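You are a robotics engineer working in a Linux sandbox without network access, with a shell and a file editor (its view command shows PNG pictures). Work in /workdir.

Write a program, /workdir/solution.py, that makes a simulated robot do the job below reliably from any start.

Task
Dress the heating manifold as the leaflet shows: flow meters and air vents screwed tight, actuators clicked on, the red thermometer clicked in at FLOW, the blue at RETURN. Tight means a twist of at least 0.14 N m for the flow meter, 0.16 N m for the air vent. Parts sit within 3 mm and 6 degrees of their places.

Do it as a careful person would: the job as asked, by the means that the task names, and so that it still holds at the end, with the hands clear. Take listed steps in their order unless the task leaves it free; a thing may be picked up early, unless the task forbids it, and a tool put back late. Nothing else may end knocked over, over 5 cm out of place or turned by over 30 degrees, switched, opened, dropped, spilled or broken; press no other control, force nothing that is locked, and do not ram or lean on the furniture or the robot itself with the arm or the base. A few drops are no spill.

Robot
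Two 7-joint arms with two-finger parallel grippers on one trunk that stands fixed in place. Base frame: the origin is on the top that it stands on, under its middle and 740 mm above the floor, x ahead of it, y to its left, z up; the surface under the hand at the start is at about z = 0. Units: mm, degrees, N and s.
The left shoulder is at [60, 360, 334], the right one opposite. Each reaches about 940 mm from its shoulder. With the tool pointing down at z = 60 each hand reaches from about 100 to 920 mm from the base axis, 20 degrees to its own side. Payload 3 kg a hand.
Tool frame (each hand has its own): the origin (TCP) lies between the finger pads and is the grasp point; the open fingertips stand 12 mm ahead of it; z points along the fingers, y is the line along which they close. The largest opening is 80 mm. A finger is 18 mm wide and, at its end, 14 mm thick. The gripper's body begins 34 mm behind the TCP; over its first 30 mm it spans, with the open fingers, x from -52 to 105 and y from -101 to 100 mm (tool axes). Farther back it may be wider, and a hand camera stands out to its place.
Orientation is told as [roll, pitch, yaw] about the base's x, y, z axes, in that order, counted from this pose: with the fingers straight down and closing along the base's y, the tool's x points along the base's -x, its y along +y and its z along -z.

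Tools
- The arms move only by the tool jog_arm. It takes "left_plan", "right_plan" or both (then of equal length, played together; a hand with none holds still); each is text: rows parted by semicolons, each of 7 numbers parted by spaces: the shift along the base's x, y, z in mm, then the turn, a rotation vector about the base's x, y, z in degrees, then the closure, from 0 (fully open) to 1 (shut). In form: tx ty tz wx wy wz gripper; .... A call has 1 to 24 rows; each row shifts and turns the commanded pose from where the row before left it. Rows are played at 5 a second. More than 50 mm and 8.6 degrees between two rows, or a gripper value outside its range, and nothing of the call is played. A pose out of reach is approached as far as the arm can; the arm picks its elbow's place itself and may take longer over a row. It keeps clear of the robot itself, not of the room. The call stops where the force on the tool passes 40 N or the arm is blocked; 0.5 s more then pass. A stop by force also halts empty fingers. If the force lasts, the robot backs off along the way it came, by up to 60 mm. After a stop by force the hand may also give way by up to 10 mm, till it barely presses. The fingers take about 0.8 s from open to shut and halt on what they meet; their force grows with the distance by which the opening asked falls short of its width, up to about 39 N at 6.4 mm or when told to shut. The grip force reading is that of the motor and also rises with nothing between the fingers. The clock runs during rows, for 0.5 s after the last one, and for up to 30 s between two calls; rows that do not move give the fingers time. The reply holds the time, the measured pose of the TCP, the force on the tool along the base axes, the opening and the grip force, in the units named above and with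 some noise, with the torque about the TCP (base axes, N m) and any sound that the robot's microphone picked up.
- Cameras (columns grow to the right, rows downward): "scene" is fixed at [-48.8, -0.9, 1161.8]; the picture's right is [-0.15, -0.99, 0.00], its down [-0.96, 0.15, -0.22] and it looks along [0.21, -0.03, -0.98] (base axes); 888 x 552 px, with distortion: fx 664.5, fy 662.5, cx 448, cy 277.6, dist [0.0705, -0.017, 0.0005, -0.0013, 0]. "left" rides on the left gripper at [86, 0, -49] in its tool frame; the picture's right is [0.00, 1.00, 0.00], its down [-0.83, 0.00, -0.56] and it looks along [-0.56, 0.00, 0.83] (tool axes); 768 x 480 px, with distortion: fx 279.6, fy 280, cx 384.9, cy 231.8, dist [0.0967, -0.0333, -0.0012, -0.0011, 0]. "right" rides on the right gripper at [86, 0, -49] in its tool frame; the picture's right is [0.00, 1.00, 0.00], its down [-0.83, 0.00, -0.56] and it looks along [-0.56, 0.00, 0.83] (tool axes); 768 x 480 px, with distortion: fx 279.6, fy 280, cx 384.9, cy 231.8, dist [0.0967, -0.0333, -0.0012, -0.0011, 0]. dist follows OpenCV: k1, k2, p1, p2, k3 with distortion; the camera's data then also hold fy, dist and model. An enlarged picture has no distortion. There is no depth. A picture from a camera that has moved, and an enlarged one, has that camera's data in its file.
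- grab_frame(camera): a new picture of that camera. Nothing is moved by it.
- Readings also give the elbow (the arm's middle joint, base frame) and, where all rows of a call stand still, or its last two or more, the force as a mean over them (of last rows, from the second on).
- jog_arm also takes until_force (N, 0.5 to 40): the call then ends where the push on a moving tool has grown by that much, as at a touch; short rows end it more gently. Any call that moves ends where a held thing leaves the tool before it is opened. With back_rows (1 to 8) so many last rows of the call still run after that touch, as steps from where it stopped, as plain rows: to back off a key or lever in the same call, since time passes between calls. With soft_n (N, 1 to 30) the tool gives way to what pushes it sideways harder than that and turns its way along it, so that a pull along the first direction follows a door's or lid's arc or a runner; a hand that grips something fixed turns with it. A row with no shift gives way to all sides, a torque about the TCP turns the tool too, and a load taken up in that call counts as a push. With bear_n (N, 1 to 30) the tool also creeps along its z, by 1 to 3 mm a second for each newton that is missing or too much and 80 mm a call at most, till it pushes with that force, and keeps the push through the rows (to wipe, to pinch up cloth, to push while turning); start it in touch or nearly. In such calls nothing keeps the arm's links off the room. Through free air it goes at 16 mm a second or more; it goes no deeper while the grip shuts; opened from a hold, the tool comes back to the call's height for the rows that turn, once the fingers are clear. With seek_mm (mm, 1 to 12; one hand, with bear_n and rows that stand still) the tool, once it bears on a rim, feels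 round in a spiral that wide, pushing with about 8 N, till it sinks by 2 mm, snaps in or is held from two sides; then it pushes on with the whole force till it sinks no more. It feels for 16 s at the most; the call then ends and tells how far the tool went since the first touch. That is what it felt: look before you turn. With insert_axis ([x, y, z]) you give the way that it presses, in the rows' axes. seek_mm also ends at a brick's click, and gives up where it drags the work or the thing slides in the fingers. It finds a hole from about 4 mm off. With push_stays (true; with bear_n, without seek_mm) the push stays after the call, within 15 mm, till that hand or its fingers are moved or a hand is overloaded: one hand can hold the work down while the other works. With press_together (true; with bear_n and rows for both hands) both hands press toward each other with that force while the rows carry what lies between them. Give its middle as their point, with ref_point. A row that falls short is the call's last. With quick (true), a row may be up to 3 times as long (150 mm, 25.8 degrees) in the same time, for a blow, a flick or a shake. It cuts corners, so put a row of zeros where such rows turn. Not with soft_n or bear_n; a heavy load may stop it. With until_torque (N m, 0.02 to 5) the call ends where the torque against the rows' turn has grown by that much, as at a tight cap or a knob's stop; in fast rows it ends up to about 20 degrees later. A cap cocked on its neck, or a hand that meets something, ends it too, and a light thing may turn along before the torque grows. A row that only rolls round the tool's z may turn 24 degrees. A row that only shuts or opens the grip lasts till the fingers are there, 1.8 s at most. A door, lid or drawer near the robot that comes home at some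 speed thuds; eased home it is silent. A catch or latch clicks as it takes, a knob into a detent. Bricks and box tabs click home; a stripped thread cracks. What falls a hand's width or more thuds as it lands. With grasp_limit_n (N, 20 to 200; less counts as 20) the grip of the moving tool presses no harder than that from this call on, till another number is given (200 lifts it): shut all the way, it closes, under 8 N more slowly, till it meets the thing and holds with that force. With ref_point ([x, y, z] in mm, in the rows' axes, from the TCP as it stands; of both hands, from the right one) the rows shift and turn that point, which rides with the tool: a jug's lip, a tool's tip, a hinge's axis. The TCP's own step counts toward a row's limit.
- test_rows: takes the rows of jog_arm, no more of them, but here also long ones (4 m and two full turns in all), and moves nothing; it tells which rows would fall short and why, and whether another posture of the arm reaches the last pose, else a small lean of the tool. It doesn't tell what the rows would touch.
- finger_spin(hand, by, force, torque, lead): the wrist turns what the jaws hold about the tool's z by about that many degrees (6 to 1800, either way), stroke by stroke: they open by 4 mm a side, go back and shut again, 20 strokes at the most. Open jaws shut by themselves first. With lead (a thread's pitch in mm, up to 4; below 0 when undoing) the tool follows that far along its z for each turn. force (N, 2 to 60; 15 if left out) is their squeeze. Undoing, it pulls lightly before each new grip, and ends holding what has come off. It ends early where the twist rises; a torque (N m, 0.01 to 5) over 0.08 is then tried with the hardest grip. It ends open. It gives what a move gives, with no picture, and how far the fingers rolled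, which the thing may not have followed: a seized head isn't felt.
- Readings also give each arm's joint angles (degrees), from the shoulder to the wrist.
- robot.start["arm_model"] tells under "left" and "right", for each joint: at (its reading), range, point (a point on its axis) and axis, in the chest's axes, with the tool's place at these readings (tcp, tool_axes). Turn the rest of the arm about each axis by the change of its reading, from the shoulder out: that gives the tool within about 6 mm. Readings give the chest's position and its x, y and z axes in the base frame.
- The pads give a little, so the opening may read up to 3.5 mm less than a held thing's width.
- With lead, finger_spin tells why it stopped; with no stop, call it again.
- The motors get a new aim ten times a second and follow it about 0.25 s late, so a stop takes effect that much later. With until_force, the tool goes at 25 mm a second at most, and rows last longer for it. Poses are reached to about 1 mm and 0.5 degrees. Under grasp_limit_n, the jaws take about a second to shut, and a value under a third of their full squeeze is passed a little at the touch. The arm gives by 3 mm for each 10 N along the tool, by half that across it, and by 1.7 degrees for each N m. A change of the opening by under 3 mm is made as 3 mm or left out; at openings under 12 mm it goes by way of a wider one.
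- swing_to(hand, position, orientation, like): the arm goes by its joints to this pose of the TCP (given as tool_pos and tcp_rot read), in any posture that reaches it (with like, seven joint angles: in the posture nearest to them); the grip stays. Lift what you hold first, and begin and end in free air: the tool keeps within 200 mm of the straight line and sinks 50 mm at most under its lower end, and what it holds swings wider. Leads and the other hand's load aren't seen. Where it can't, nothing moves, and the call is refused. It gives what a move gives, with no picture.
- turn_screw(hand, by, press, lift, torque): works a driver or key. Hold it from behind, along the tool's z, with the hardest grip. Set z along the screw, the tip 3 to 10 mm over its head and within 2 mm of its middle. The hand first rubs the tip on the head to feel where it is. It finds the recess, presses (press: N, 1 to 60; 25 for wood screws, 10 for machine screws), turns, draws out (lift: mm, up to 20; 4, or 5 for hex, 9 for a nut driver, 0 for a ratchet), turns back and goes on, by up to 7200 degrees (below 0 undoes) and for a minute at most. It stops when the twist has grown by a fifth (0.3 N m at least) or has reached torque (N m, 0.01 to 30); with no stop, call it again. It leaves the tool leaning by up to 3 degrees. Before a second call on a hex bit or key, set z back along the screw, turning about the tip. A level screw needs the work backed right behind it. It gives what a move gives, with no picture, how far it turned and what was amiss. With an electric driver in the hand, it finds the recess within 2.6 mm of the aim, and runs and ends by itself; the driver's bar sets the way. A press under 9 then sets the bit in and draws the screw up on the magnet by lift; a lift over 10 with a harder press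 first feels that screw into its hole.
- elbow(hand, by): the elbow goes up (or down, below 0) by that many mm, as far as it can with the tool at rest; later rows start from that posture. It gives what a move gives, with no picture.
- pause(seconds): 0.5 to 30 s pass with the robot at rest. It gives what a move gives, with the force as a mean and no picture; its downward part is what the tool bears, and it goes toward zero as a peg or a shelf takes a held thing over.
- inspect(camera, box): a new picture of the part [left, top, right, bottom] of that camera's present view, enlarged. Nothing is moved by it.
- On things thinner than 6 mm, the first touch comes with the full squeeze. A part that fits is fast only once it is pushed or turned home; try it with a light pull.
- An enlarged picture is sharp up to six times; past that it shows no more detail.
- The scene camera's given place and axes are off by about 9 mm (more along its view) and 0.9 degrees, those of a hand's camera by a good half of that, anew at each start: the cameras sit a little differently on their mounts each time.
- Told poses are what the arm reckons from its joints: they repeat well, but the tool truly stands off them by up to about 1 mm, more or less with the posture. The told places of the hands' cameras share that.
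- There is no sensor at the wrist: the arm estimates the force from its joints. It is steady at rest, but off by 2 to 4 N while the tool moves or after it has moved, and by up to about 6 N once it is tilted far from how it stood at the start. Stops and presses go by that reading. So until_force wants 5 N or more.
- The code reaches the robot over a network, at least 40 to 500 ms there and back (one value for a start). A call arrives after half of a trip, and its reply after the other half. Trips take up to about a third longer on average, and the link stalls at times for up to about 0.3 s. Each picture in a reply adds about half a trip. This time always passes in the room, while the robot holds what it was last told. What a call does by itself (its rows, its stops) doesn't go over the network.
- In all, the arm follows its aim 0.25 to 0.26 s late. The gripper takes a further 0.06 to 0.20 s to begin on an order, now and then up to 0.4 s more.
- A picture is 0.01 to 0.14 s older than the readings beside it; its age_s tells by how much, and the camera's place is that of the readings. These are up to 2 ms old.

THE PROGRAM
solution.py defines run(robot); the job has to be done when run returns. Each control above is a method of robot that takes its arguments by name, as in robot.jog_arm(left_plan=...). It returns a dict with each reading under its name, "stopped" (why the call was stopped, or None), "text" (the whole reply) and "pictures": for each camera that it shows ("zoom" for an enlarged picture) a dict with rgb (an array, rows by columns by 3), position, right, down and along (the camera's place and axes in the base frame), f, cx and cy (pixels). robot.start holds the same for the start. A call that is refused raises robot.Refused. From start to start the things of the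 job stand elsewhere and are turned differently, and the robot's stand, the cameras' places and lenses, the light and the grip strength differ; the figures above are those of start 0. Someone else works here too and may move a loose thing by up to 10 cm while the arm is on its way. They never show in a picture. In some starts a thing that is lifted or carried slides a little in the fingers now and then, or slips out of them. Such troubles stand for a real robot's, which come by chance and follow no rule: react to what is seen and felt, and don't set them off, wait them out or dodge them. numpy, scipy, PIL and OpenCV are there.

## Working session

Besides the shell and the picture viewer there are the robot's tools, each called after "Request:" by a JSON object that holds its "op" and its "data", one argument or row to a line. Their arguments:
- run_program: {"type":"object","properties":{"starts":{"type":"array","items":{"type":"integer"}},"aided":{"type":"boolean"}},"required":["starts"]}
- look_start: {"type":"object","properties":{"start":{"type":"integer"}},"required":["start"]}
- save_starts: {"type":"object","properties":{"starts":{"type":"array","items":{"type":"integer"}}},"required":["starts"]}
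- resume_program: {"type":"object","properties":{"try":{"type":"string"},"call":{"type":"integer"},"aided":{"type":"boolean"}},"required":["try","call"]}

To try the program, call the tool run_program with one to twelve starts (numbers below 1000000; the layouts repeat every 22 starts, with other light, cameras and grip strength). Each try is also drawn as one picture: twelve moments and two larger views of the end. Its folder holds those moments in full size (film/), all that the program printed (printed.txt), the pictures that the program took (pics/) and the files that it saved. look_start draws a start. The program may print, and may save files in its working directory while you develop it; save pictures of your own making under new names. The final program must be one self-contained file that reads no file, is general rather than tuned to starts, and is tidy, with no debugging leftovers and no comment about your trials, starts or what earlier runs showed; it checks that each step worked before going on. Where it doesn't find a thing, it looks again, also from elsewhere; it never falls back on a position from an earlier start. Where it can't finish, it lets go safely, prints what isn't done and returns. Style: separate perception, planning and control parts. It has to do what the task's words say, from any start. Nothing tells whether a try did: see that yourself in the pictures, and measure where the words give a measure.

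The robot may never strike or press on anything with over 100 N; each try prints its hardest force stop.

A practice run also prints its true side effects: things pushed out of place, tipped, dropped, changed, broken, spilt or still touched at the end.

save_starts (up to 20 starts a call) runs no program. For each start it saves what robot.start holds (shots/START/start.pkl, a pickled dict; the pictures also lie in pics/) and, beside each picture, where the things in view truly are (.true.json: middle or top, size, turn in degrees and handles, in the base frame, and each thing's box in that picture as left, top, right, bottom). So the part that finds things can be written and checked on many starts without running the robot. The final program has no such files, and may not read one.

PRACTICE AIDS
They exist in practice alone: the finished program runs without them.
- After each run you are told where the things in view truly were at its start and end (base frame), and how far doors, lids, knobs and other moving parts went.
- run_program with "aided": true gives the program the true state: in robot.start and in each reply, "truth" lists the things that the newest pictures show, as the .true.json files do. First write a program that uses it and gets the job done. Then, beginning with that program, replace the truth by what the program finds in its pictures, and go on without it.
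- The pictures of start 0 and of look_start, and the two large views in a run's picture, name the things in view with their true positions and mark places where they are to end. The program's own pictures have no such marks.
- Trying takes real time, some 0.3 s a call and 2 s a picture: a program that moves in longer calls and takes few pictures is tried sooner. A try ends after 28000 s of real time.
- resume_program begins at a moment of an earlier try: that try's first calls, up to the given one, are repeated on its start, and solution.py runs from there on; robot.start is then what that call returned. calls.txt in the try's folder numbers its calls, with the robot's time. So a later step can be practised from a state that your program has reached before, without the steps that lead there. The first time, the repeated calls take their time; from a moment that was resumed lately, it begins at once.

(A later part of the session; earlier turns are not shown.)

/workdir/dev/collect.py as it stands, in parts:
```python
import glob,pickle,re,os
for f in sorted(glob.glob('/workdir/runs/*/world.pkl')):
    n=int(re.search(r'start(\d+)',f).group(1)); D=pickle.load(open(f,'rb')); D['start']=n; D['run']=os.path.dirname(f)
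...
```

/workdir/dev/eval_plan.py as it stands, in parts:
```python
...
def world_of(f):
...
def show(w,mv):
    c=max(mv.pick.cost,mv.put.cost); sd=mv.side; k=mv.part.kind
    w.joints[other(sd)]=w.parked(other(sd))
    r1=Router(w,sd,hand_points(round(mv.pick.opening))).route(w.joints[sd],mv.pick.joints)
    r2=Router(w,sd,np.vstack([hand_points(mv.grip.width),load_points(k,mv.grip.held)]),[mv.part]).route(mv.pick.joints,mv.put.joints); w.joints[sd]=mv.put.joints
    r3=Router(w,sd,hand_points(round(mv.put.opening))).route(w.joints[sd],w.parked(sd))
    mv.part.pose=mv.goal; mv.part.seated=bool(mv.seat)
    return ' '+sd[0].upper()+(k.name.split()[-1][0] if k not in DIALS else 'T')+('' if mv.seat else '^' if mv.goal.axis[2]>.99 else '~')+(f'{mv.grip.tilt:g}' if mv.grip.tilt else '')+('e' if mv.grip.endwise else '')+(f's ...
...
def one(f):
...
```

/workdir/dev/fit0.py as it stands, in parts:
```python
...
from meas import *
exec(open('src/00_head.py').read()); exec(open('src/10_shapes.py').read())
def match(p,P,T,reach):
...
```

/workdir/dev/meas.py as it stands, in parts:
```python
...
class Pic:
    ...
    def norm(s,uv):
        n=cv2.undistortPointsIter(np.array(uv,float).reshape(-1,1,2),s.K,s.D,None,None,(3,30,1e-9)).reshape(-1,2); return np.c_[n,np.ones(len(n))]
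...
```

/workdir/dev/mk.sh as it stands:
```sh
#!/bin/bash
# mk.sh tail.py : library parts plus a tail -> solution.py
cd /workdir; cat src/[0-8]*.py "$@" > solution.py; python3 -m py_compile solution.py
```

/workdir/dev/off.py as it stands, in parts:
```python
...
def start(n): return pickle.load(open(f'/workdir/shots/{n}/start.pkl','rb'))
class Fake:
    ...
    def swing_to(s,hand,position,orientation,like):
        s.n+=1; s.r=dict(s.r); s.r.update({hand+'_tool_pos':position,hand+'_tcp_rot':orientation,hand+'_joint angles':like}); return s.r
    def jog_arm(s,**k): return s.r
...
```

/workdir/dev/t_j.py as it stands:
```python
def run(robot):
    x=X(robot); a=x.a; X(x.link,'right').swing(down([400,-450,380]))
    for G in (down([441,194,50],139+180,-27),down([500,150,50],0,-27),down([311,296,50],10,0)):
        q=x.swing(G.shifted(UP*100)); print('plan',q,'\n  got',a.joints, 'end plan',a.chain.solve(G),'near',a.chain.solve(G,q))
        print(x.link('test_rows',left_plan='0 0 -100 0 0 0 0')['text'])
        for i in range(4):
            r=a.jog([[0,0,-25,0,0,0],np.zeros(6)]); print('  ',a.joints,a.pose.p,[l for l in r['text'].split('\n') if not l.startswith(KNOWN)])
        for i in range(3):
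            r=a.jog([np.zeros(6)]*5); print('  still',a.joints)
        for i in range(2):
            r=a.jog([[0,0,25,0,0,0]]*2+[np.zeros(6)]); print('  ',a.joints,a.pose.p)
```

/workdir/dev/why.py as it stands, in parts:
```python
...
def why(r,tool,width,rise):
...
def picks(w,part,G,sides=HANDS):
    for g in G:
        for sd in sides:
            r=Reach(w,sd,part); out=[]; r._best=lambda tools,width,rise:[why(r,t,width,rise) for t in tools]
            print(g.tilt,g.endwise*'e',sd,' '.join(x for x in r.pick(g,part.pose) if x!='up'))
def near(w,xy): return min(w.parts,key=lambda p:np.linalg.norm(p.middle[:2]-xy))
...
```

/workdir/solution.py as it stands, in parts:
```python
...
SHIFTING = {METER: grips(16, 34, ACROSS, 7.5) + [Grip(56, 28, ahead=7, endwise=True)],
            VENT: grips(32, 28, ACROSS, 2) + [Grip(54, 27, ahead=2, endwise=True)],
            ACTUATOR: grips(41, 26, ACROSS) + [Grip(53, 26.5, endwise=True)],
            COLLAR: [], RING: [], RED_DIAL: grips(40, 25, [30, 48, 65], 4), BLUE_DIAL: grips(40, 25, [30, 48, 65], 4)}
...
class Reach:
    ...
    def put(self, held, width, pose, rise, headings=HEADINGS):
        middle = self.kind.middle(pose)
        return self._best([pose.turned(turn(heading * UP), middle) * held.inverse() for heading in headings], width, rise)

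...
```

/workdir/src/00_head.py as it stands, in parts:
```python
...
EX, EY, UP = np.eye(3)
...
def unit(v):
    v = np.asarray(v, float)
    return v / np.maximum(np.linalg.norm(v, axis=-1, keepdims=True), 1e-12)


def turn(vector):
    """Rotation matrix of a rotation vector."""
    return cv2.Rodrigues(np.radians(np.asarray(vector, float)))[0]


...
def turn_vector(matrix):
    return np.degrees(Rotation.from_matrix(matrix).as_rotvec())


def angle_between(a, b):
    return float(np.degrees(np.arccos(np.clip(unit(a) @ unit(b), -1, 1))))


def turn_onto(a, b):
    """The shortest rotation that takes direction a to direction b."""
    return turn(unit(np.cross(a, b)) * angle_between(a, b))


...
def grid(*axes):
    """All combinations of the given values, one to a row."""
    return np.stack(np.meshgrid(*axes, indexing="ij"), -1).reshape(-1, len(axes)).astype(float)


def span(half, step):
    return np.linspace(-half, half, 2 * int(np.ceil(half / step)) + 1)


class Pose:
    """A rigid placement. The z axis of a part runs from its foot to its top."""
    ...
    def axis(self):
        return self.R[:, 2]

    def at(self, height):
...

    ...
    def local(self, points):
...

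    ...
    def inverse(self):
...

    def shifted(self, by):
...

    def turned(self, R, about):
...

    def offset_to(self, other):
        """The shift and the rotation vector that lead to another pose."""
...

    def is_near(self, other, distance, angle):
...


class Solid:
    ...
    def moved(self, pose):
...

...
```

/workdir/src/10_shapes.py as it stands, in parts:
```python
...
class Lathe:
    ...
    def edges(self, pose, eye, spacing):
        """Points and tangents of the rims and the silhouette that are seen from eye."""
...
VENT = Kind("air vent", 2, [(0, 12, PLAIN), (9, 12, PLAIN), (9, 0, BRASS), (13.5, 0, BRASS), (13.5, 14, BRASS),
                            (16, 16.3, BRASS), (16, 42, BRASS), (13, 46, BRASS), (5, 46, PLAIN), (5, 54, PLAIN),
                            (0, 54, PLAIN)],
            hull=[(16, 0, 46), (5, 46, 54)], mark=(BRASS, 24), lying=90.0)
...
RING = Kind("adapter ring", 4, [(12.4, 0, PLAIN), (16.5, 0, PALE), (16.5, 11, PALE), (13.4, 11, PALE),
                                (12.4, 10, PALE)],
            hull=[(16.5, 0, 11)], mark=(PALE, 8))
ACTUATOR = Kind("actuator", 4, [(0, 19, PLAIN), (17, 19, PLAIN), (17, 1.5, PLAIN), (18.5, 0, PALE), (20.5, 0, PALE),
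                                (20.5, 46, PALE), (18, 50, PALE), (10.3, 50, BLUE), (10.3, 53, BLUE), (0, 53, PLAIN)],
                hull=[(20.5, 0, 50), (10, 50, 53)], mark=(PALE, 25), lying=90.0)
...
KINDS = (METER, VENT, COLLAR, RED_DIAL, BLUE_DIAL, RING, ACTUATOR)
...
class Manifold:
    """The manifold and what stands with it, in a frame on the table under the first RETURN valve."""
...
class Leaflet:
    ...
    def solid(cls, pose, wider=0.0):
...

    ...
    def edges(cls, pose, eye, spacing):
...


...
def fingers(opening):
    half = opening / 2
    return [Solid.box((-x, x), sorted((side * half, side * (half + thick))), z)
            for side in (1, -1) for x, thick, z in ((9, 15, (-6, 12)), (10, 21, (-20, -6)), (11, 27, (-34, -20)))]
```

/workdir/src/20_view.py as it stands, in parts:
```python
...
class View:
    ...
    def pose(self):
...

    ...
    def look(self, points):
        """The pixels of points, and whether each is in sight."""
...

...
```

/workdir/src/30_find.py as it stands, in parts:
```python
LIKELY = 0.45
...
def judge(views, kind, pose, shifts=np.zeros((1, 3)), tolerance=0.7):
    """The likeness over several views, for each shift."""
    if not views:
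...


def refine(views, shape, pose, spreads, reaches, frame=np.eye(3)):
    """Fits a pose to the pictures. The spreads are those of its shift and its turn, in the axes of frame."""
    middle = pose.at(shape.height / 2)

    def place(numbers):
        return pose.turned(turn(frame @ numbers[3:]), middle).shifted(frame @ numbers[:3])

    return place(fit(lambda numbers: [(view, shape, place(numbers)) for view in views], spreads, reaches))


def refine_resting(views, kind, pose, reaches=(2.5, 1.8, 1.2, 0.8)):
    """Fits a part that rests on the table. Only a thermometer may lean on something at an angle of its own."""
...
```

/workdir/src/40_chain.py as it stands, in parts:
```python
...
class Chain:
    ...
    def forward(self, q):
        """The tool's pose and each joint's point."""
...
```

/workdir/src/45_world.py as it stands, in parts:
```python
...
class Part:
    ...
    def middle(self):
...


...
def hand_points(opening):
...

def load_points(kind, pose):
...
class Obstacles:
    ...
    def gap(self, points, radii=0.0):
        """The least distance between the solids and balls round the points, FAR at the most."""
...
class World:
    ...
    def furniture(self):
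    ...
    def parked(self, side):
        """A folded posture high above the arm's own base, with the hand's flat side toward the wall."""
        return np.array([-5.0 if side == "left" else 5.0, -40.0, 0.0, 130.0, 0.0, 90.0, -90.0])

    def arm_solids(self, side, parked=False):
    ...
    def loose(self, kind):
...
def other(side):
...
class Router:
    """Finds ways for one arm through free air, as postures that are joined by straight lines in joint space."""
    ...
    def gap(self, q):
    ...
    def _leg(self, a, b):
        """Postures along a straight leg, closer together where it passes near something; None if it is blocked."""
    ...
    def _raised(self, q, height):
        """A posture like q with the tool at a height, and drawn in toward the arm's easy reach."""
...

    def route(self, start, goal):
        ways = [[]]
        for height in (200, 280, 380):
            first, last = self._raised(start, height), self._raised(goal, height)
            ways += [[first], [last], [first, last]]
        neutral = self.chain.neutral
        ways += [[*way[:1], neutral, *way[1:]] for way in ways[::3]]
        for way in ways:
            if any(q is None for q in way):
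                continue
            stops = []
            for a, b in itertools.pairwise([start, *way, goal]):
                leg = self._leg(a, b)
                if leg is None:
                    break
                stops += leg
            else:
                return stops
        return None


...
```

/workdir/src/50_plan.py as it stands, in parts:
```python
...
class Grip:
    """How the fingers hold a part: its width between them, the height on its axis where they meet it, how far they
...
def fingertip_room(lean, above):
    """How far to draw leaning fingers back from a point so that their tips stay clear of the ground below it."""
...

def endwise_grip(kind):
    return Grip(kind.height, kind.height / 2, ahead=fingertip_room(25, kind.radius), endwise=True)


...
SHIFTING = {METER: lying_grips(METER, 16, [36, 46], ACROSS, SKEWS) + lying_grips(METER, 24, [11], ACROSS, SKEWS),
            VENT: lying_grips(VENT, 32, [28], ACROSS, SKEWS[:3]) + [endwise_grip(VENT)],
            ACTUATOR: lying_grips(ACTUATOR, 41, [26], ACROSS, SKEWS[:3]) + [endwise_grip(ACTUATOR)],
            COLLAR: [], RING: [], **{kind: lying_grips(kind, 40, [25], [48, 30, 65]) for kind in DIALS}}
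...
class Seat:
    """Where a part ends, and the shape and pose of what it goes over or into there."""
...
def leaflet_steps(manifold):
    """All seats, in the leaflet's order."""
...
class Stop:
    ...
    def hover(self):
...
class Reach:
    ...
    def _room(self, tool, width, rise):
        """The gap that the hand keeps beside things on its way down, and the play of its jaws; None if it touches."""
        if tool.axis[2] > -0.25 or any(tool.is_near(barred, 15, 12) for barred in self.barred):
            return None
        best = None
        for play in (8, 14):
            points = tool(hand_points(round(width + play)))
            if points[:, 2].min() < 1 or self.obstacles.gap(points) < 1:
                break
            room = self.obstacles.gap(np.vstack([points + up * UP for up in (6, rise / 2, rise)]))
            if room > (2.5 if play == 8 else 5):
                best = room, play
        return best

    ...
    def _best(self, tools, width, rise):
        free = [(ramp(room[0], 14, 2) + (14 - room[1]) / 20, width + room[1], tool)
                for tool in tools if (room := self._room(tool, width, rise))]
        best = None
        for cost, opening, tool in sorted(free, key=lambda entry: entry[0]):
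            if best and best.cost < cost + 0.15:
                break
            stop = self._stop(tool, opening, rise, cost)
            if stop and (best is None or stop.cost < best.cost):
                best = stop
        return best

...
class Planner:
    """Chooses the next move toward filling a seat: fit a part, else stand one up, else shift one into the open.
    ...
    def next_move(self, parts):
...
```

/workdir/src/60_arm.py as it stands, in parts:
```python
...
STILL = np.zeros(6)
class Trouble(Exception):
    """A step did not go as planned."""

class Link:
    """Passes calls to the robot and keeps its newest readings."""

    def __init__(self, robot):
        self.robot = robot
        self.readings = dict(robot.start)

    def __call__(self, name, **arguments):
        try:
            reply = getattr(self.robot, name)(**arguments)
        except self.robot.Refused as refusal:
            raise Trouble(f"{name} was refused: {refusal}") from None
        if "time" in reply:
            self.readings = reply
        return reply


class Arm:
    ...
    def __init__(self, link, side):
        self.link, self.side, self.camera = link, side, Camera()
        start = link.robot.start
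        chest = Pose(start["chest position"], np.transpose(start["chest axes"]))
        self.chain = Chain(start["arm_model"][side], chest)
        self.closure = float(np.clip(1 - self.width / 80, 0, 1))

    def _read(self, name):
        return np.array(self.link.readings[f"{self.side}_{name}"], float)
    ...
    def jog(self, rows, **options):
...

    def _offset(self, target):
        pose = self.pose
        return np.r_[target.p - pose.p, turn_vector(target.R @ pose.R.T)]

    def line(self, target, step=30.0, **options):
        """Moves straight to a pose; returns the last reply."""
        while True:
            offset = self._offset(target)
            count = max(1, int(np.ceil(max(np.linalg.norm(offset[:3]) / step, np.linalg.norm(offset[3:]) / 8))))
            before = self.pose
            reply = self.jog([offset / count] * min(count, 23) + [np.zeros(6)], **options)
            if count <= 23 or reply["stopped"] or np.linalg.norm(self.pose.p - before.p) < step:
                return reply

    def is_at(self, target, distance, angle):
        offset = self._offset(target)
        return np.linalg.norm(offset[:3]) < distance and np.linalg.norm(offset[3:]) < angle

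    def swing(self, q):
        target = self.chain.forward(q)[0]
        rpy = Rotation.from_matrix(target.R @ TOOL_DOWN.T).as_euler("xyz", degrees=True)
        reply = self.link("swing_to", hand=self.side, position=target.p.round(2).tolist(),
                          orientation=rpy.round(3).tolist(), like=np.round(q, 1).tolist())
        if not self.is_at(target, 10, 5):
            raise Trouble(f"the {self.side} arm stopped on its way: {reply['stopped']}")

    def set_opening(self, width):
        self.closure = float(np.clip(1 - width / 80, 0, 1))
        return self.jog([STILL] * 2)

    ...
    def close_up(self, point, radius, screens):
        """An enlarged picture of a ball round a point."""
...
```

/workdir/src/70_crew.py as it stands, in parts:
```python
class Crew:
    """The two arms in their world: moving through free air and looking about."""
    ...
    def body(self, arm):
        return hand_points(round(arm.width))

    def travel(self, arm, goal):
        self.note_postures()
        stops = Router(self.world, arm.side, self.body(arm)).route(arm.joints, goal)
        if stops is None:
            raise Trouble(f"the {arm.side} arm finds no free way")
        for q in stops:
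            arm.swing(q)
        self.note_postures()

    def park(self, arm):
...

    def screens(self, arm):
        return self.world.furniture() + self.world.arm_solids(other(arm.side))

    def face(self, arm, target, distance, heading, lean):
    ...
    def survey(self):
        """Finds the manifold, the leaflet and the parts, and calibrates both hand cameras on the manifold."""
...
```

```bash
cd /workdir && cat > /tmp/dbg.py <<'E'
exec(open('/workdir/dev/why.py').read())
w=world_of('dev/worlds/2.pkl'); p=near(w,(483,-161)); print(w.manifold.pose.local(p.middle),w.manifold.pose.local(w.leaflet.p)); picks(w,p,SHIFTING[VENT][-1:])
exec('def show(w,mv):'+open('/workdir/dev/eval_plan.py').read().split('def show(w,mv):')[1].split('if __name__')[0])
route=Router.route
def spyr(self,a,b):
    t=time.time(); r=route(self,a,b); T[0]+=time.time()-t
    if r is None: print('fail',a.round().astype(int),round(self.gap(a)),self.chain.forward(a)[0].p.round(),b.round().astype(int),round(self.gap(b)),self.chain.forward(b)[0].p.round())
    return r
Router.route=spyr; T=[0]
print(one('dev/worlds/%s.pkl'%sys.argv[1])[-20:],T)
E
export OMP_NUM_THREADS=1; (timeout 500 python3 /tmp/dbg.py 1 > /tmp/o1 &  timeout 500 python3 /tmp/dbg.py 3 | tail -n +4; wait; cat /tmp/o1)
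```

```text
fail [  5 -40   0 130   0  90 -90] 60 [ 391. -331.  505.] [73 57  0 63  0 60 43] 42 [286. 378. 109.]
fail [  76   66    0   54   -9   49 -144] 19 [273. 434.  80.] [  5 -40   0 130   0  90 -90] 60 [ 391. -331.  505.]
^70 Ra  [60s max 6s] [3.900953769683838]
[197.94 -95.02  16.  ] [235.38 -80.02   0.  ]
0.0 e left hit15@85,6,-71 hit15@90,-12,-67 hit15@99,0,-45 hit15@99,13,-45 hit15@99,12,-45 hit15@99,-12,-45 hit47@9,52,-13 hit47@10,51,-12 hit47@9,52,-13 hit19@-51,-23,-44 hit19@-52,-22,-45
0.0 e right hit15@85,6,-71 hit15@90,-12,-67 hit15@99,0,-45 hit15@99,13,-45 hit15@99,12,-45 hit15@99,-12,-45 hit47@9,52,-13 hit47@10,51,-12 hit47@9,52,-13 hit19@-51,-23,-44 hit19@-52,-22,-45
fail [ 67  36   0  92   0  52 -84] 35 [ 325. -280.  162.] [ -5 -40   0 130   0  90 -90] 60 [391. 389. 505.]
fail [  75   31    0  101    0   48 -133] 40 [ 235. -280.  162.] [ -5 -40   0 130   0  90 -90] 60 [391. 389. 505.]
fail [ 63  17   0 118   0  45 -73] 52 [ 325. -165.  190.] [  62   -2   24  168 -141    1  -32] 15 [ 25. 127.  81.]
fail [  62   -2   24  168 -141    1  -32] 15 [ 25. 127.  81.] [ 14  16   0 139   6  40   9] 52 [481. 250.  81.]
fail [ 72  67   0  49  14  55 -55] 35 [ 293. -433.  101.] [  15   13    0  139   -2   43 -183] 60 [480. 250. 101.]
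fail [ -5 -40   0 130   0  90 -90] 60 [391. 389. 505.] [ 62  69   0  42   0  69 -38] 30 [ 430. -350.  103.]
a!R1  [154s max 28s] [4.469695568084717]
```

```bash
cd /workdir && python3 - <<'E'
def sub(f,a,b,n=1):
    s=open(f).read(); assert a in s,(f,a); open(f,'w').write(s.replace(a,b,n))
sub('src/10_shapes.py','''            for side in (1, -1) for x, thick, z in ((9, 15, (-6, 12)), (10, 21, (-20, -6)), (11, 27, (-34, -20)))]''',
'''            for side in (1, -1)
            for x, thick, z in ((9, 15, (-6, 12)), (10, 18, (-14, -6)), (10, 22, (-23, -14)), (11, 27, (-34, -23)))]''')
sub('src/45_world.py',"-40.0, 0.0, 130.0, 0.0, 90.0, -90.0])","-45.0, 0.0, 100.0, 0.0, 55.0, -90.0])")
sub('src/45_world.py','''    def route(self, start, goal):
        ways = [[]]
        for height in (200, 280, 380):
            first, last = self._raised(start, height), self._raised(goal, height)
            ways += [[first], [last], [first, last]]
        neutral = self.chain.neutral
        ways += [[*way[:1], neutral, *way[1:]] for way in ways[::3]]
        for way in ways:
            if any(q is None for q in way):
                continue
            stops = []
''','''    def _simple_ways(self, start, goal):
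        ways = [[]]
        for height in (200, 280, 380):
            first, last = self._raised(start, height), self._raised(goal, height)
            ways += [[first], [last], [first, last]]
        ways += [[*way[:1], self.chain.neutral, *way[1:]] for way in ways[::3]]
        return [way for way in ways if all(q is not None for q in way)]

    def _explored_ways(self, start, goal):
        """Grows a tree of free legs from either end until the two meet."""
        random, trees = np.random.default_rng(0), ([[start]], [[goal]])
        for i in range(600):
            own, far = trees[i % 2], trees[1 - i % 2]
            aim = random.choice([start, goal, self.chain.neutral]) + random.normal(0, [35, 25, 20, 25, 50, 35, 50])
            path = min(own, key=lambda path: np.linalg.norm(path[-1] - aim))
            q = np.clip(path[-1] + 40 * unit(aim - path[-1]), self.chain.low, self.chain.high)
            if self.gap(q) > self.GAP and self._leg(path[-1], q):
                own.append([*path, q])
                meeting = min(far, key=lambda path: np.linalg.norm(path[-1] - q))
                if self._leg(q, meeting[-1]):
                    way = [*path[1:], q, *meeting[:0:-1]]
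                    yield way[::-1] if i % 2 else way

    def route(self, start, goal):
        for way in itertools.chain(self._simple_ways(start, goal), self._explored_ways(start, goal)):
            stops = []
''')
sub('src/50_plan.py','''def endwise_grip(kind):
    return Grip(kind.height, kind.height / 2, ahead=fingertip_room(25, kind.radius), endwise=True)
''','''def endwise_grips(kind):
    return [Grip(kind.height, kind.height / 2, ahead=ahead, endwise=True) for ahead in (2, 7)]
''')
sub('src/50_plan.py','[endwise_grip(VENT)]','endwise_grips(VENT)')
sub('src/50_plan.py','[endwise_grip(ACTUATOR)]','endwise_grips(ACTUATOR)')
sub('src/50_plan.py','''        for play in (8, 14):
''','''        for play in (5, 8, 14):
''')
sub('src/50_plan.py','''            if room > (2.5 if play == 8 else 5):''','''            if room > play / 3:''')
sub('src/50_plan.py','''(14 - room[1]) / 20,''','''4 / room[1] - 0.3,''')
E
export OMP_NUM_THREADS=1; nohup python3 dev/eval_plan.py > /tmp/plan.txt 2>&1 &
sleep 1; cat dev/t_x.py | head -40; ls runs | tail -30 | tr '\n' ' '
```

```text
Z=np.zeros(6)
def fetch(x,name,near,h,dia,yaw):
    a=x.a; a.set_opening(dia+16); x.swing(down([near[0],near[1],190],yaw)); t=x.truth(name,near); c=np.array(t['centre']); foot=c[2]-t['size'][2]/2
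    G=down([c[0],c[1],round(foot)+h],yaw); x.exact(G); a.set_opening(0); x.show('grip '+name); a.line(G.shifted(UP*170)); x.zoom(a.pose.p-UP*10,35)
def bear(x,n,rows=6,**k):
    x.show('  bear%d'%n,x.a.jog([Z]*rows,bear_n=n,**k))
def leave(x,name,S,w):
    a=x.a; a.set_opening(w); x.zoom(a.pose.p-UP*15,45); a.line(a.pose.shifted(UP*90)); x.truth(name,S.p)
def run(robot):
    x=X(robot,'right'); a=x.a
    fetch(x,'locking collar',[177,25,8],20,34,60)
    S=down([375.8,-15.35,66.5+20],60); x.swing(S.shifted(UP*110)); x.exact(S.shifted(UP*62)); x.exact(S.shifted(UP*26)); x.show('nut')
    a.line(S.shifted(UP*5),3,until_force=8); x.show('down'); leave(x,'locking collar',S,44)
    fetch(x,'red thermometer',[465,-43,22],29,40,90)
    S=down([375.8,53.65,86.1-18+29],90); x.swing(S.shifted(UP*110)); x.exact(S.shifted(UP*22)); x.zoom(S.p-UP*10,40); x.show('hover')
    for n in (5,10,15,25): bear(x,n,10)
    x.show('pull',a.jog([[0,0,1,0,0,0]]*9+[Z]*3)); x.show('back',a.jog([[0,0,-1,0,0,0]]*2+[Z]*3))
    leave(x,'red thermometer',S,52)
    fetch(x,'adapter ring',[294,-322,6],14,33,90)
    S=down([285.8,-165.35,66.5+14],90); x.swing(S.shifted(UP*110)); x.exact(S.shifted(UP*22)); x.zoom(S.p-UP*10,40); x.show('hover')
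    for n in (5,10,15,25): bear(x,n,10)
    leave(x,'adapter ring',S,44)
    fetch(x,'valve actuator',[368,-325,27],38,41,90)
    S=down([285.8,-165.35,66.5+38],90); x.swing(S.shifted(UP*110)); x.exact(S.shifted(UP*22)); x.zoom(S.p-UP*20,45); x.show('hover')
    for n in (5,10,15,20,28): bear(x,n,10)
    x.show('pull',a.jog([[0,0,1,0,0,0]]*10+[Z]*3)); x.show('back',a.jog([[0,0,-1,0,0,0]]*2+[Z]*3))
    leave(x,'valve actuator',S,52)
    fetch(x,'air vent',[490,-200,27],37,32,90)
    S=down([375.8,-230.35,66.5+37],60); x.swing(S.shifted(UP*110)); x.exact(S.shifted(UP*16)); x.zoom(S.p-UP*20,45); x.show('hover')
    bear(x,8,12)
    for k in range(5):
        x.show(' spin',x.link('finger_spin',hand=x.h,by=240,force=15,lead=1.5)); x.truth('air vent',S.p)
    a.set_opening(0); a.jog([[0,0,0,0,0,-10]]*6); leave(x,'air vent',S,44)
007_start0 008_start0 009_start2 010_start0 011_start0 012_start0 013_start0 014_start0 015_start0 016_start0 017_start0 018_start0 018_start3 018_start5 019_start20 019_start3 020_start1 020_start10 020_start13 020_start14 020_start16 020_start5 020_start8 020_start9 021_start0 021_start1 021_start2 021_start3 021_start4 021_start5 
```

```bash
cd /workdir && python3 - <<'E'
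def sub(f,a,b,n=1):
    s=open(f).read(); assert a in s,(f,a); open(f,'w').write(s.replace(a,b,n))
s=open('src/30_find.py').read()
s+='''def locate_resting(views, kind, pose):
    """The exact pose of a part that rests about where it is expected, and how sure that is."""
    shifts = grid(span(6, 1), span(6, 1), [0])
    pose = pose.shifted(shifts[judge(views, kind, pose, shifts, 1.0).argmax()])
    pose = refine_resting(views, kind, pose, (2, 1.5, 1, 0.7, 0.5))
    return pose, float(judge(views, kind, pose, tolerance=0.5)[0])


def locate_held(view, kind, pose, tool):
    """The exact pose of a part between the fingers, where it may have slid or swung, and how sure that is."""
    steps = grid(span(9, 1), [0], span(12, 1))
    shifts, best = steps @ tool.R.T, (-1.0, pose)
    for swing in span(24, 4):
        swung = pose.turned(turn(swing * tool.R[:, 1]), tool.p)
        scores = judge([view], kind, swung, shifts) * (1 - np.linalg.norm(steps, axis=1) / 100 - abs(swing) / 200)
        if scores.max() > best[0]:
            best = scores.max(), swung.shifted(shifts[scores.argmax()])
    pose = refine([view], kind, best[1], (2, 0.5, 2, 0.7, 3, 0.7), (2, 1.5, 1, 0.7, 0.5, 0.4), tool.R)
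    return pose, float(judge([view], kind, pose, tolerance=0.5)[0])


def locate_guide(view, shape, pose):
    """The shift over the table that puts a stud, a well or a fitted part where the picture shows it."""
    return refine([view], shape, pose, (1.5, 1.5, 0.1, 0.1, 0.1, 0.1), (2, 1.5, 1, 0.7, 0.5)).p - pose.p


def locate_fitted(view, kind, pose):
    """The pose of a part on its guide, where it may stand too high, and how sure that is."""
    rises = grid([0], [0], np.arange(-2, 16, 0.5))
    pose = pose.shifted(rises[judge([view], kind, pose, rises, 0.5).argmax()])
    pose = refine([view], kind, pose, (0.3, 0.3, 2, 1, 1, 0.1), (1.2, 0.8, 0.6, 0.4))
    return pose, float(judge([view], kind, pose, tolerance=0.5)[0])


'''
open('src/30_find.py','w').write(s)

sub('src/60_arm.py','''    def _offset(self, target):
        pose = self.pose
        return np.r_[target.p - pose.p, turn_vector(target.R @ pose.R.T)]

''','')
sub('src/60_arm.py','offset = self._offset(target)\n            count','offset = self.pose.offset_to(target)\n            count')
sub('src/60_arm.py','''    def is_at(self, target, distance, angle):
        offset = self._offset(target)
        return np.linalg.norm(offset[:3]) < distance and np.linalg.norm(offset[3:]) < angle
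''','''    def settle(self, target):
        """Moves straight through free air to a pose, as exactly as the arm can."""
        for _ in range(3):
            if self.pose.is_near(target, 0.25, 0.2) or self.line(target)["stopped"]:
                break
        if not self.pose.is_near(target, 1.5, 1.5):
            raise OutOfReach(f"the {self.side} arm does not get to its place")
''')
sub('src/60_arm.py','''        if not self.is_at(target, 10, 5):
            raise Trouble(''','''        self.check_load()
        if not self.pose.is_near(target, 10, 5):
            raise Trouble(''')
sub('src/60_arm.py','''    def set_opening(self, width):''','''    def check_load(self):
        if self.load and self.width < self.load.width - 6:
            self.load = None
            raise Trouble("the part slipped out of the fingers")

    def set_opening(self, width):''')
sub('src/60_arm.py','''class Link:''','''class OutOfReach(Trouble):
    """An arm cannot get to where it was sent."""


@dataclass
class Load:
    """What a gripper holds: the part, its pose in the tool's frame and its width between the fingers."""

    part: Part
    held: Pose
    width: float


class Link:''')
sub('src/60_arm.py','''        self.closure = float(np.clip(1 - self.width / 80, 0, 1))
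''','''        self.closure = float(np.clip(1 - self.width / 80, 0, 1))
        self.load, self.manifold = None, None
''')
sub('src/70_crew.py','''        return hand_points(round(arm.width))
''','''        hand = hand_points(round(arm.width))
        return np.vstack([hand, load_points(arm.load.part.kind, arm.load.held)]) if arm.load else hand
''')
sub('src/70_crew.py','''            raise Trouble(f"the {arm.side} arm finds no free way")''','''            raise OutOfReach(f"the {arm.side} arm finds no free way")''')
sub('src/70_crew.py','''    def screens(self, arm):
        return self.world.furniture() + self.world.arm_solids(other(arm.side))
''','''    def screens(self, arm, but=None):
        """What may hide things from a hand camera; the parts count only where one of them is looked at."""
        parts = [] if but is None else [solid for part in self.world.parts if part not in but for solid in part.solids]
        return self.world.furniture() + self.world.arm_solids(other(arm.side)) + parts
''')
E
cat > src/75_handling.py <<'E'
class Handling:
    """One move of one part, each step of it checked by sight or by feel."""

    def __init__(self, crew, move):
        self.crew, self.world, self.move = crew, crew.world, move
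        self.arm, self.part, self.kind = crew.arms[move.side], move.part, move.part.kind

    def _close_up(self, shape, pose, but=(), screens=()):
        radius = np.hypot(shape.radius, shape.height / 2) + 12
        return self.arm.close_up(pose.at(shape.height / 2), radius, [*self.crew.screens(self.arm, but), *screens])

    def _rise(self, height):
        self.arm.line(Pose([*self.arm.pose.p[:2], height], self.arm.pose.R))

    def _lower(self, target, force):
        """Goes down to a pose, unless something is in the way; returns how far short of it the tool stays."""
        self.arm.line(target, until_force=force)
        return self.arm.pose.p[2] - target.p[2]

    def take(self):
        arm, part, grip, stop = self.arm, self.part, self.move.grip, self.move.pick
        self.crew.park(self.crew.arms[other(arm.side)])
        arm.set_opening(stop.opening)
        self.crew.travel(arm, stop.joints)
        arm.settle(stop.hover)
        pose, score = locate_resting([self._close_up(self.kind, part.pose, [part])], self.kind, part.pose)
        if score < LIKELY:
            self.world.parts.remove(part)
            raise Trouble(f"the {self.kind.name} is not where it was seen")
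        swing = np.eye(3) if pose.axis[2] > 0.95 else turn_onto(part.pose.axis, pose.axis)
        tool = stop.tool.turned(swing, part.middle).shifted(self.kind.middle(pose) - part.middle)
        part.pose = pose
        arm.settle(tool.shifted(stop.rise * UP))
        if self._lower(tool, 14) > 2.5:
            raise Trouble(f"the fingers met something on their way to the {self.kind.name}")
        arm.line(tool, until_force=8)
        arm.set_opening(0)
        self.world.parts.remove(part)
        if not grip.width - 5 < arm.width < grip.straddle + 3:
            raise Trouble(f"the fingers did not close on the {self.kind.name}")
        arm.load = Load(part, grip.held, arm.width)
        self._rise(stop.hover.p[2])
        arm.check_load()

    def _see_load(self):
        """Measures how the part sits in the fingers."""
        arm, tool = self.arm, self.arm.pose
        expected = tool * arm.load.held
        pose, score = locate_held(self._close_up(self.kind, expected), self.kind, expected, tool)
        if score > LIKELY:
            arm.load.held = tool.inverse() * pose

    def _tool_for(self, goal):
        """The pose of the tool, turned as little as may be, that has the load at a goal."""
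        tool = self.arm.pose
        pose = tool * self.arm.load.held
        return tool.turned(turn_onto(pose.axis, goal.axis), pose.p).shifted(goal.p - pose.p)

    def _let_go(self, pose, seated):
        arm = self.arm
        arm.load, self.part.pose, self.part.seated = None, pose, seated
        self.world.parts.append(self.part)
        arm.set_opening(self.move.put.opening)
        self._rise(self.move.put.hover.p[2])

    def put_down(self):
        arm, goal, stop = self.arm, self.move.goal, self.move.put
        self.crew.travel(arm, stop.joints)
        arm.settle(stop.hover)
        self._see_load()
        tool = self._tool_for(goal)
        arm.settle(tool.shifted(8 * UP))
        self._lower(tool.shifted(-0.5 * UP), 10)
        self._let_go(goal, False)
        self.part.pose, score = locate_resting([self._close_up(self.kind, goal, [self.part])], self.kind, goal)
        if score < LIKELY:
            self.world.parts.remove(self.part)
            raise Trouble(f"the {self.kind.name} did not stay as it was put down")

    def _aim(self):
        """Brings the load over its seat and returns the seat's pose as this arm's camera sees it."""
        arm, seat, stop = self.arm, self.move.seat, self.move.put
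        self.crew.travel(arm, stop.joints)
        arm.settle(stop.hover)
        self._see_load()
        own = arm.manifold.pose * self.world.manifold.pose.inverse()
        load = [solid.moved(arm.pose * arm.load.held) for solid in self.kind.solids]
        under = [part for part in self.world.parts if part.pose.is_near(seat.base, 8, 180)]
        view = self._close_up(seat.guide, own * seat.base, under, load)
        return (own * seat.pose).shifted(locate_guide(view, seat.guide, own * seat.base))
E
cat > dev/log.py <<'E'

# ---------------- development only ----------------
import pickle,time,os,json
np.set_printoptions(precision=1,suppress=True,linewidth=200)
LOG=open('log.txt','w'); NC=[0]; STATE={}
def log(*a): print(f'[{NC[0]}]',*a,file=LOG,flush=True)
_call=Link.__call__
def spy(self,name,**k):
    NC[0]+=1
    try: r=_call(self,name,**k)
    except Trouble as e: log('REFUSED',name,e); raise
    for t in r.get('truth',[]): STATE.setdefault('truth',{})[(t['name'],tuple(np.round(np.array(t['centre'][:2])/12)))]=t
    opts={a:b for a,b in k.items() if a not in('left_plan','right_plan','position','orientation','like','hand','camera','box')}
    if 'time' in r:
        sd=k.get('hand') or ('left' if 'left_plan' in k else 'right')
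        notes=[l for l in r['text'].split('\n') if l.strip() and not l.startswith(('left_','right_','time','chest','truth'))]
        if opts or r.get('stopped') or notes: log('  ',name,sd,opts,'t=%.0f'%r['time'],np.array(r[sd+'_tool_pos']),'F',np.array(r[sd+'_wrist_force']),'w',r[sd+'_grip_width'],' | '.join(notes)[:400])
    return r
Link.__call__=spy
def wrap(name,fmt):
    f=globals()[name]
    def g(*a,**k):
        r=f(*a,**k); log(' ',name,fmt(a,r)); STATE.setdefault('seen',[]).append((NC[0],name,a,r)); dump_seen(name,a,r); return r
    globals()[name]=g
def dump_seen(name,a,r):
    v=a[0][0] if isinstance(a[0],list) else a[0]; shape=a[1]; P=r[0] if isinstance(r,tuple) else a[2].shifted(r)
    im=(255*(v.rgb/255.)**.8).astype('u1').copy(); px,seen=v.look(shape.edges(P,v.pose.p,1.5)[0])
    for u in px[seen]: cv2.circle(im,(int(u[0]*16),int(u[1]*16)),22,(0,255,0),-1,cv2.LINE_AA,4)
    cv2.imwrite(f'o{NC[0]:04d}_{name[7:]}.jpg',im[::-1,::-1,::-1]); STATE['seen'].clear()
wrap('locate_resting',lambda a,r:f'{a[1].name} d={a[1].middle(r[0])-a[1].middle(a[2])} ang={angle_between(r[0].axis,a[2].axis):.1f} s={r[1]:.2f}')
wrap('locate_held',lambda a,r:f'd={(a[1].middle(r[0])-a[1].middle(a[2]))@a[3].R} ang={turn_vector(turn_onto(a[2].axis,r[0].axis))@a[3].R} s={r[1]:.2f}')
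wrap('locate_guide',lambda a,r:f'd={r}')
wrap('locate_fitted',lambda a,r:f'{a[1].name} d={r[0].p-a[2].p} ang={angle_between(r[0].axis,UP):.1f} s={r[1]:.2f}')
KN={k.name:k for k in KINDS}
def save_state(c,seats=()):
    w=c.world; P=lambda p:(p.p,p.R)
    pickle.dump(dict(manifold=P(w.manifold.pose),leaflet=P(w.leaflet),parts=[(p.kind.name,*P(p.pose)) for p in w.parts],seated=[p.seated for p in w.parts],
      seats=[w.parts.index(s.part) if s.part in w.parts else None for s in seats],
      cams={h:(a.camera.error.p,a.camera.error.R,a.camera.table,*P(a.manifold.pose)) for h,a in c.arms.items()}),open('world.pkl' if not os.path.exists('world.pkl') else f'state{NC[0]:04d}.pkl','wb'))
def resumed(robot):
    """a crew in the state named in dev/resume.json"""
    if 'arm_model' in robot.start and robot.start['time']==0: return None,None
    R=json.load(open('/workdir/dev/resume.json')); s0=pickle.load(open(f"/workdir/shots/{R['start']%22}/start.pkl",'rb')); D=pickle.load(open('/workdir/runs/'+R['state'],'rb'))
    for k in ('arm_model','chest position','chest axes'): robot.start.setdefault(k,s0[k])
    robot.start['pictures']=s0['pictures'] if 'left' not in robot.start.get('pictures',{}) else robot.start['pictures']; NC[0]=R['call']
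    c=Crew(robot); w=c.world; w.manifold=Manifold(Pose(*D['manifold'])); w.leaflet=Pose(*D['leaflet']); w.surveyed=True
    w.parts=[Part(KN[n],Pose(p,Q),s) for (n,p,Q),s in zip(D['parts'],D.get('seated',[False]*30))]
    for h,a in c.arms.items():
        e=D['cams'][h]; a.camera.error=Pose(*e[:2]); a.camera.table=e[2]; a.manifold=Manifold(Pose(*e[3:]))
    seats=leaflet_steps(w.manifold)
    for s,i in zip(seats,D.get('seats',[])): s.part=None if i is None else w.parts[i]
    return c,seats
def truth_near(name,p):
    L=[t for t in STATE.get('truth',{}).values() if name in t['name']]
    return min(L,key=lambda t:np.linalg.norm(np.array(t['centre'][:2])-p[:2])) if L else None
E
cat > dev/t_mech.py <<'E'
def bear(h,seatpose,n,rows=8,**k):
    h.arm.jog([STILL]*rows,bear_n=n,**k); log('     foot',(h.arm.pose*h.arm.load.held).p-seatpose.p)
def run(robot):
    c,seats=resumed(robot)
    if c is None: c=Crew(robot); c.survey(); seats=leaflet_steps(c.world.manifold)
    save_state(c,seats); w=c.world
    for i in (15,19,10,5):
        seat=seats[i]
        while not seat.part:
            save_state(c,seats); mv=Planner(w,seat).next_move(w.loose(seat.kind)); log('MOVE',seat.name,mv.side,mv.grip,bool(mv.seat),mv.part.middle)
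            h=Handling(c,mv); a=h.arm; h.take()
            if not mv.seat: h.put_down(); continue
            S=h._aim(); a.settle(h._tool_for(S).shifted((seat.mouth+3)*UP))
            if seat.kind is VENT:
                bear(h,S,8,12)
                for k in range(6): c.link('finger_spin',hand=a.side,by=240,force=15,lead=1.5); log('     foot',(a.pose*a.load.held).p-S.p)
            else:
                for n in (5,8,12,16,20,25,30): bear(h,S,n,12 if n==5 else 6)
                for k in range(8): a.jog([[0,0,1.5,0,0,0]]+[STILL]*3,until_force=20); log('     foot',(a.pose*a.load.held).p-S.p)
                h._see_load(); bear(h,S,25,12)
            h._let_go(S,True); seat.part=h.part
            locate_fitted(h._close_up(seat.kind,S,[p for p in w.parts if p.pose.is_near(S,8,180)]),seat.kind,S)
        if i==15: seats[19]=Seat('act',ACTUATOR,seat.pose,RING,seat.base)
E
dev/mk.sh dev/log.py dev/t_mech.py; echo '{"start":0,"state":"021_start0/world.pkl","call":50}' > dev/resume.json; tail -3 runs/021_start0/calls.txt; cat /tmp/plan.txt
```

```text
48 46.2 s jog_arm
49 46.2 s grab_frame
50 46.3 s inspect
```

Request:
{"op": "resume_program", "data": {
  "try": "021_start0",
  "call": 50
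}}

```text
start 0: the program crashed; ended at 264 s after 151 calls; force stops 1, the hardest at 40 N; side effects: none; picture: runs/022_start0/film.png
truly, at the start (base frame, mm): locking collar middle [149.0, 119.0, 8.0], turned 125.0 degrees; adapter ring middle [254.0, -422.0, 6.0], turned 124.0 degrees; locking collar middle [90.0, 160.0, 8.0], turned -8.0 degrees; adapter ring middle [172.0, -166.0, 6.0], turned -134.0 degrees; locking collar middle [213.0, 142.0, 8.0], turned -172.0 degrees; adapter ring middle [585.0, -314.0, 6.0], turned 143.0 degrees; locking collar middle [177.0, 25.0, 8.0], turned -61.0 degrees; adapter ring middle [294.0, -322.0, 6.0], turned -150.0 degrees; flow meter middle [353.0, 126.0, 11.0], turned 136.0 degrees; valve actuator middle [368.0, -325.0, 27.0], turned -66.0 degrees; flow meter middle [213.0, 209.0, 11.0], turned -69.0 degrees; valve actuator middle [377.0, -410.0, 21.0], turned -35.0 degrees; flow meter middle [454.0, 182.0, 11.0], turned 139.0 degrees; valve actuator middle [478.0, -328.0, 21.0], turned -125.0 degrees; flow meter middle [328.0, 299.0, 11.0], turned -170.0 degrees; valve actuator middle [515.0, -504.0, 21.0], turned -98.0 degrees
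truly, at the end (base frame, mm): locking collar middle [149.0, 119.0, 8.0], turned 125.0 degrees; adapter ring middle [254.0, -422.0, 6.0], turned 124.0 degrees; locking collar middle [90.0, 160.0, 8.0], turned -8.0 degrees; locking collar middle [213.0, 142.0, 8.0], turned -172.0 degrees; locking collar middle [177.0, 25.0, 8.0], turned -61.0 degrees; adapter ring middle [294.0, -322.0, 6.0], turned -150.0 degrees; flow meter middle [353.0, 126.0, 11.0], turned 136.0 degrees; valve actuator middle [285.0, -165.0, 93.0], turned 164.0 degrees; flow meter middle [213.0, 209.0, 11.0], turned -69.0 degrees; valve actuator middle [377.0, -410.0, 21.0], turned -35.0 degrees; flow meter middle [454.0, 182.0, 11.0], turned 139.0 degrees; valve actuator middle [478.0, -328.0, 21.0], turned -125.0 degrees; valve actuator middle [515.0, -504.0, 21.0], turned -98.0 degrees; air vent middle [489.0, -190.0, 27.0], turned -91.0 degrees; red thermometer middle [375.0, 54.0, 84.0], turned 132.0 degrees; air vent middle [464.0, -263.0, 16.0], turned 71.0 degrees
Traceback (most recent call last):
  File "solution.py", line 1730, in run
    h=Handling(c,mv); a=h.arm; h.take()
                               ~~~~~~^^
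  File "solution.py", line 1617, in take
    arm.check_load()
    ~~~~~~~~~~~~~~^^
  File "solution.py", line 1467, in check_load
    raise Trouble("the part slipped out of the fingers")
<run_path>.Trouble: the part slipped out of the fingers
```

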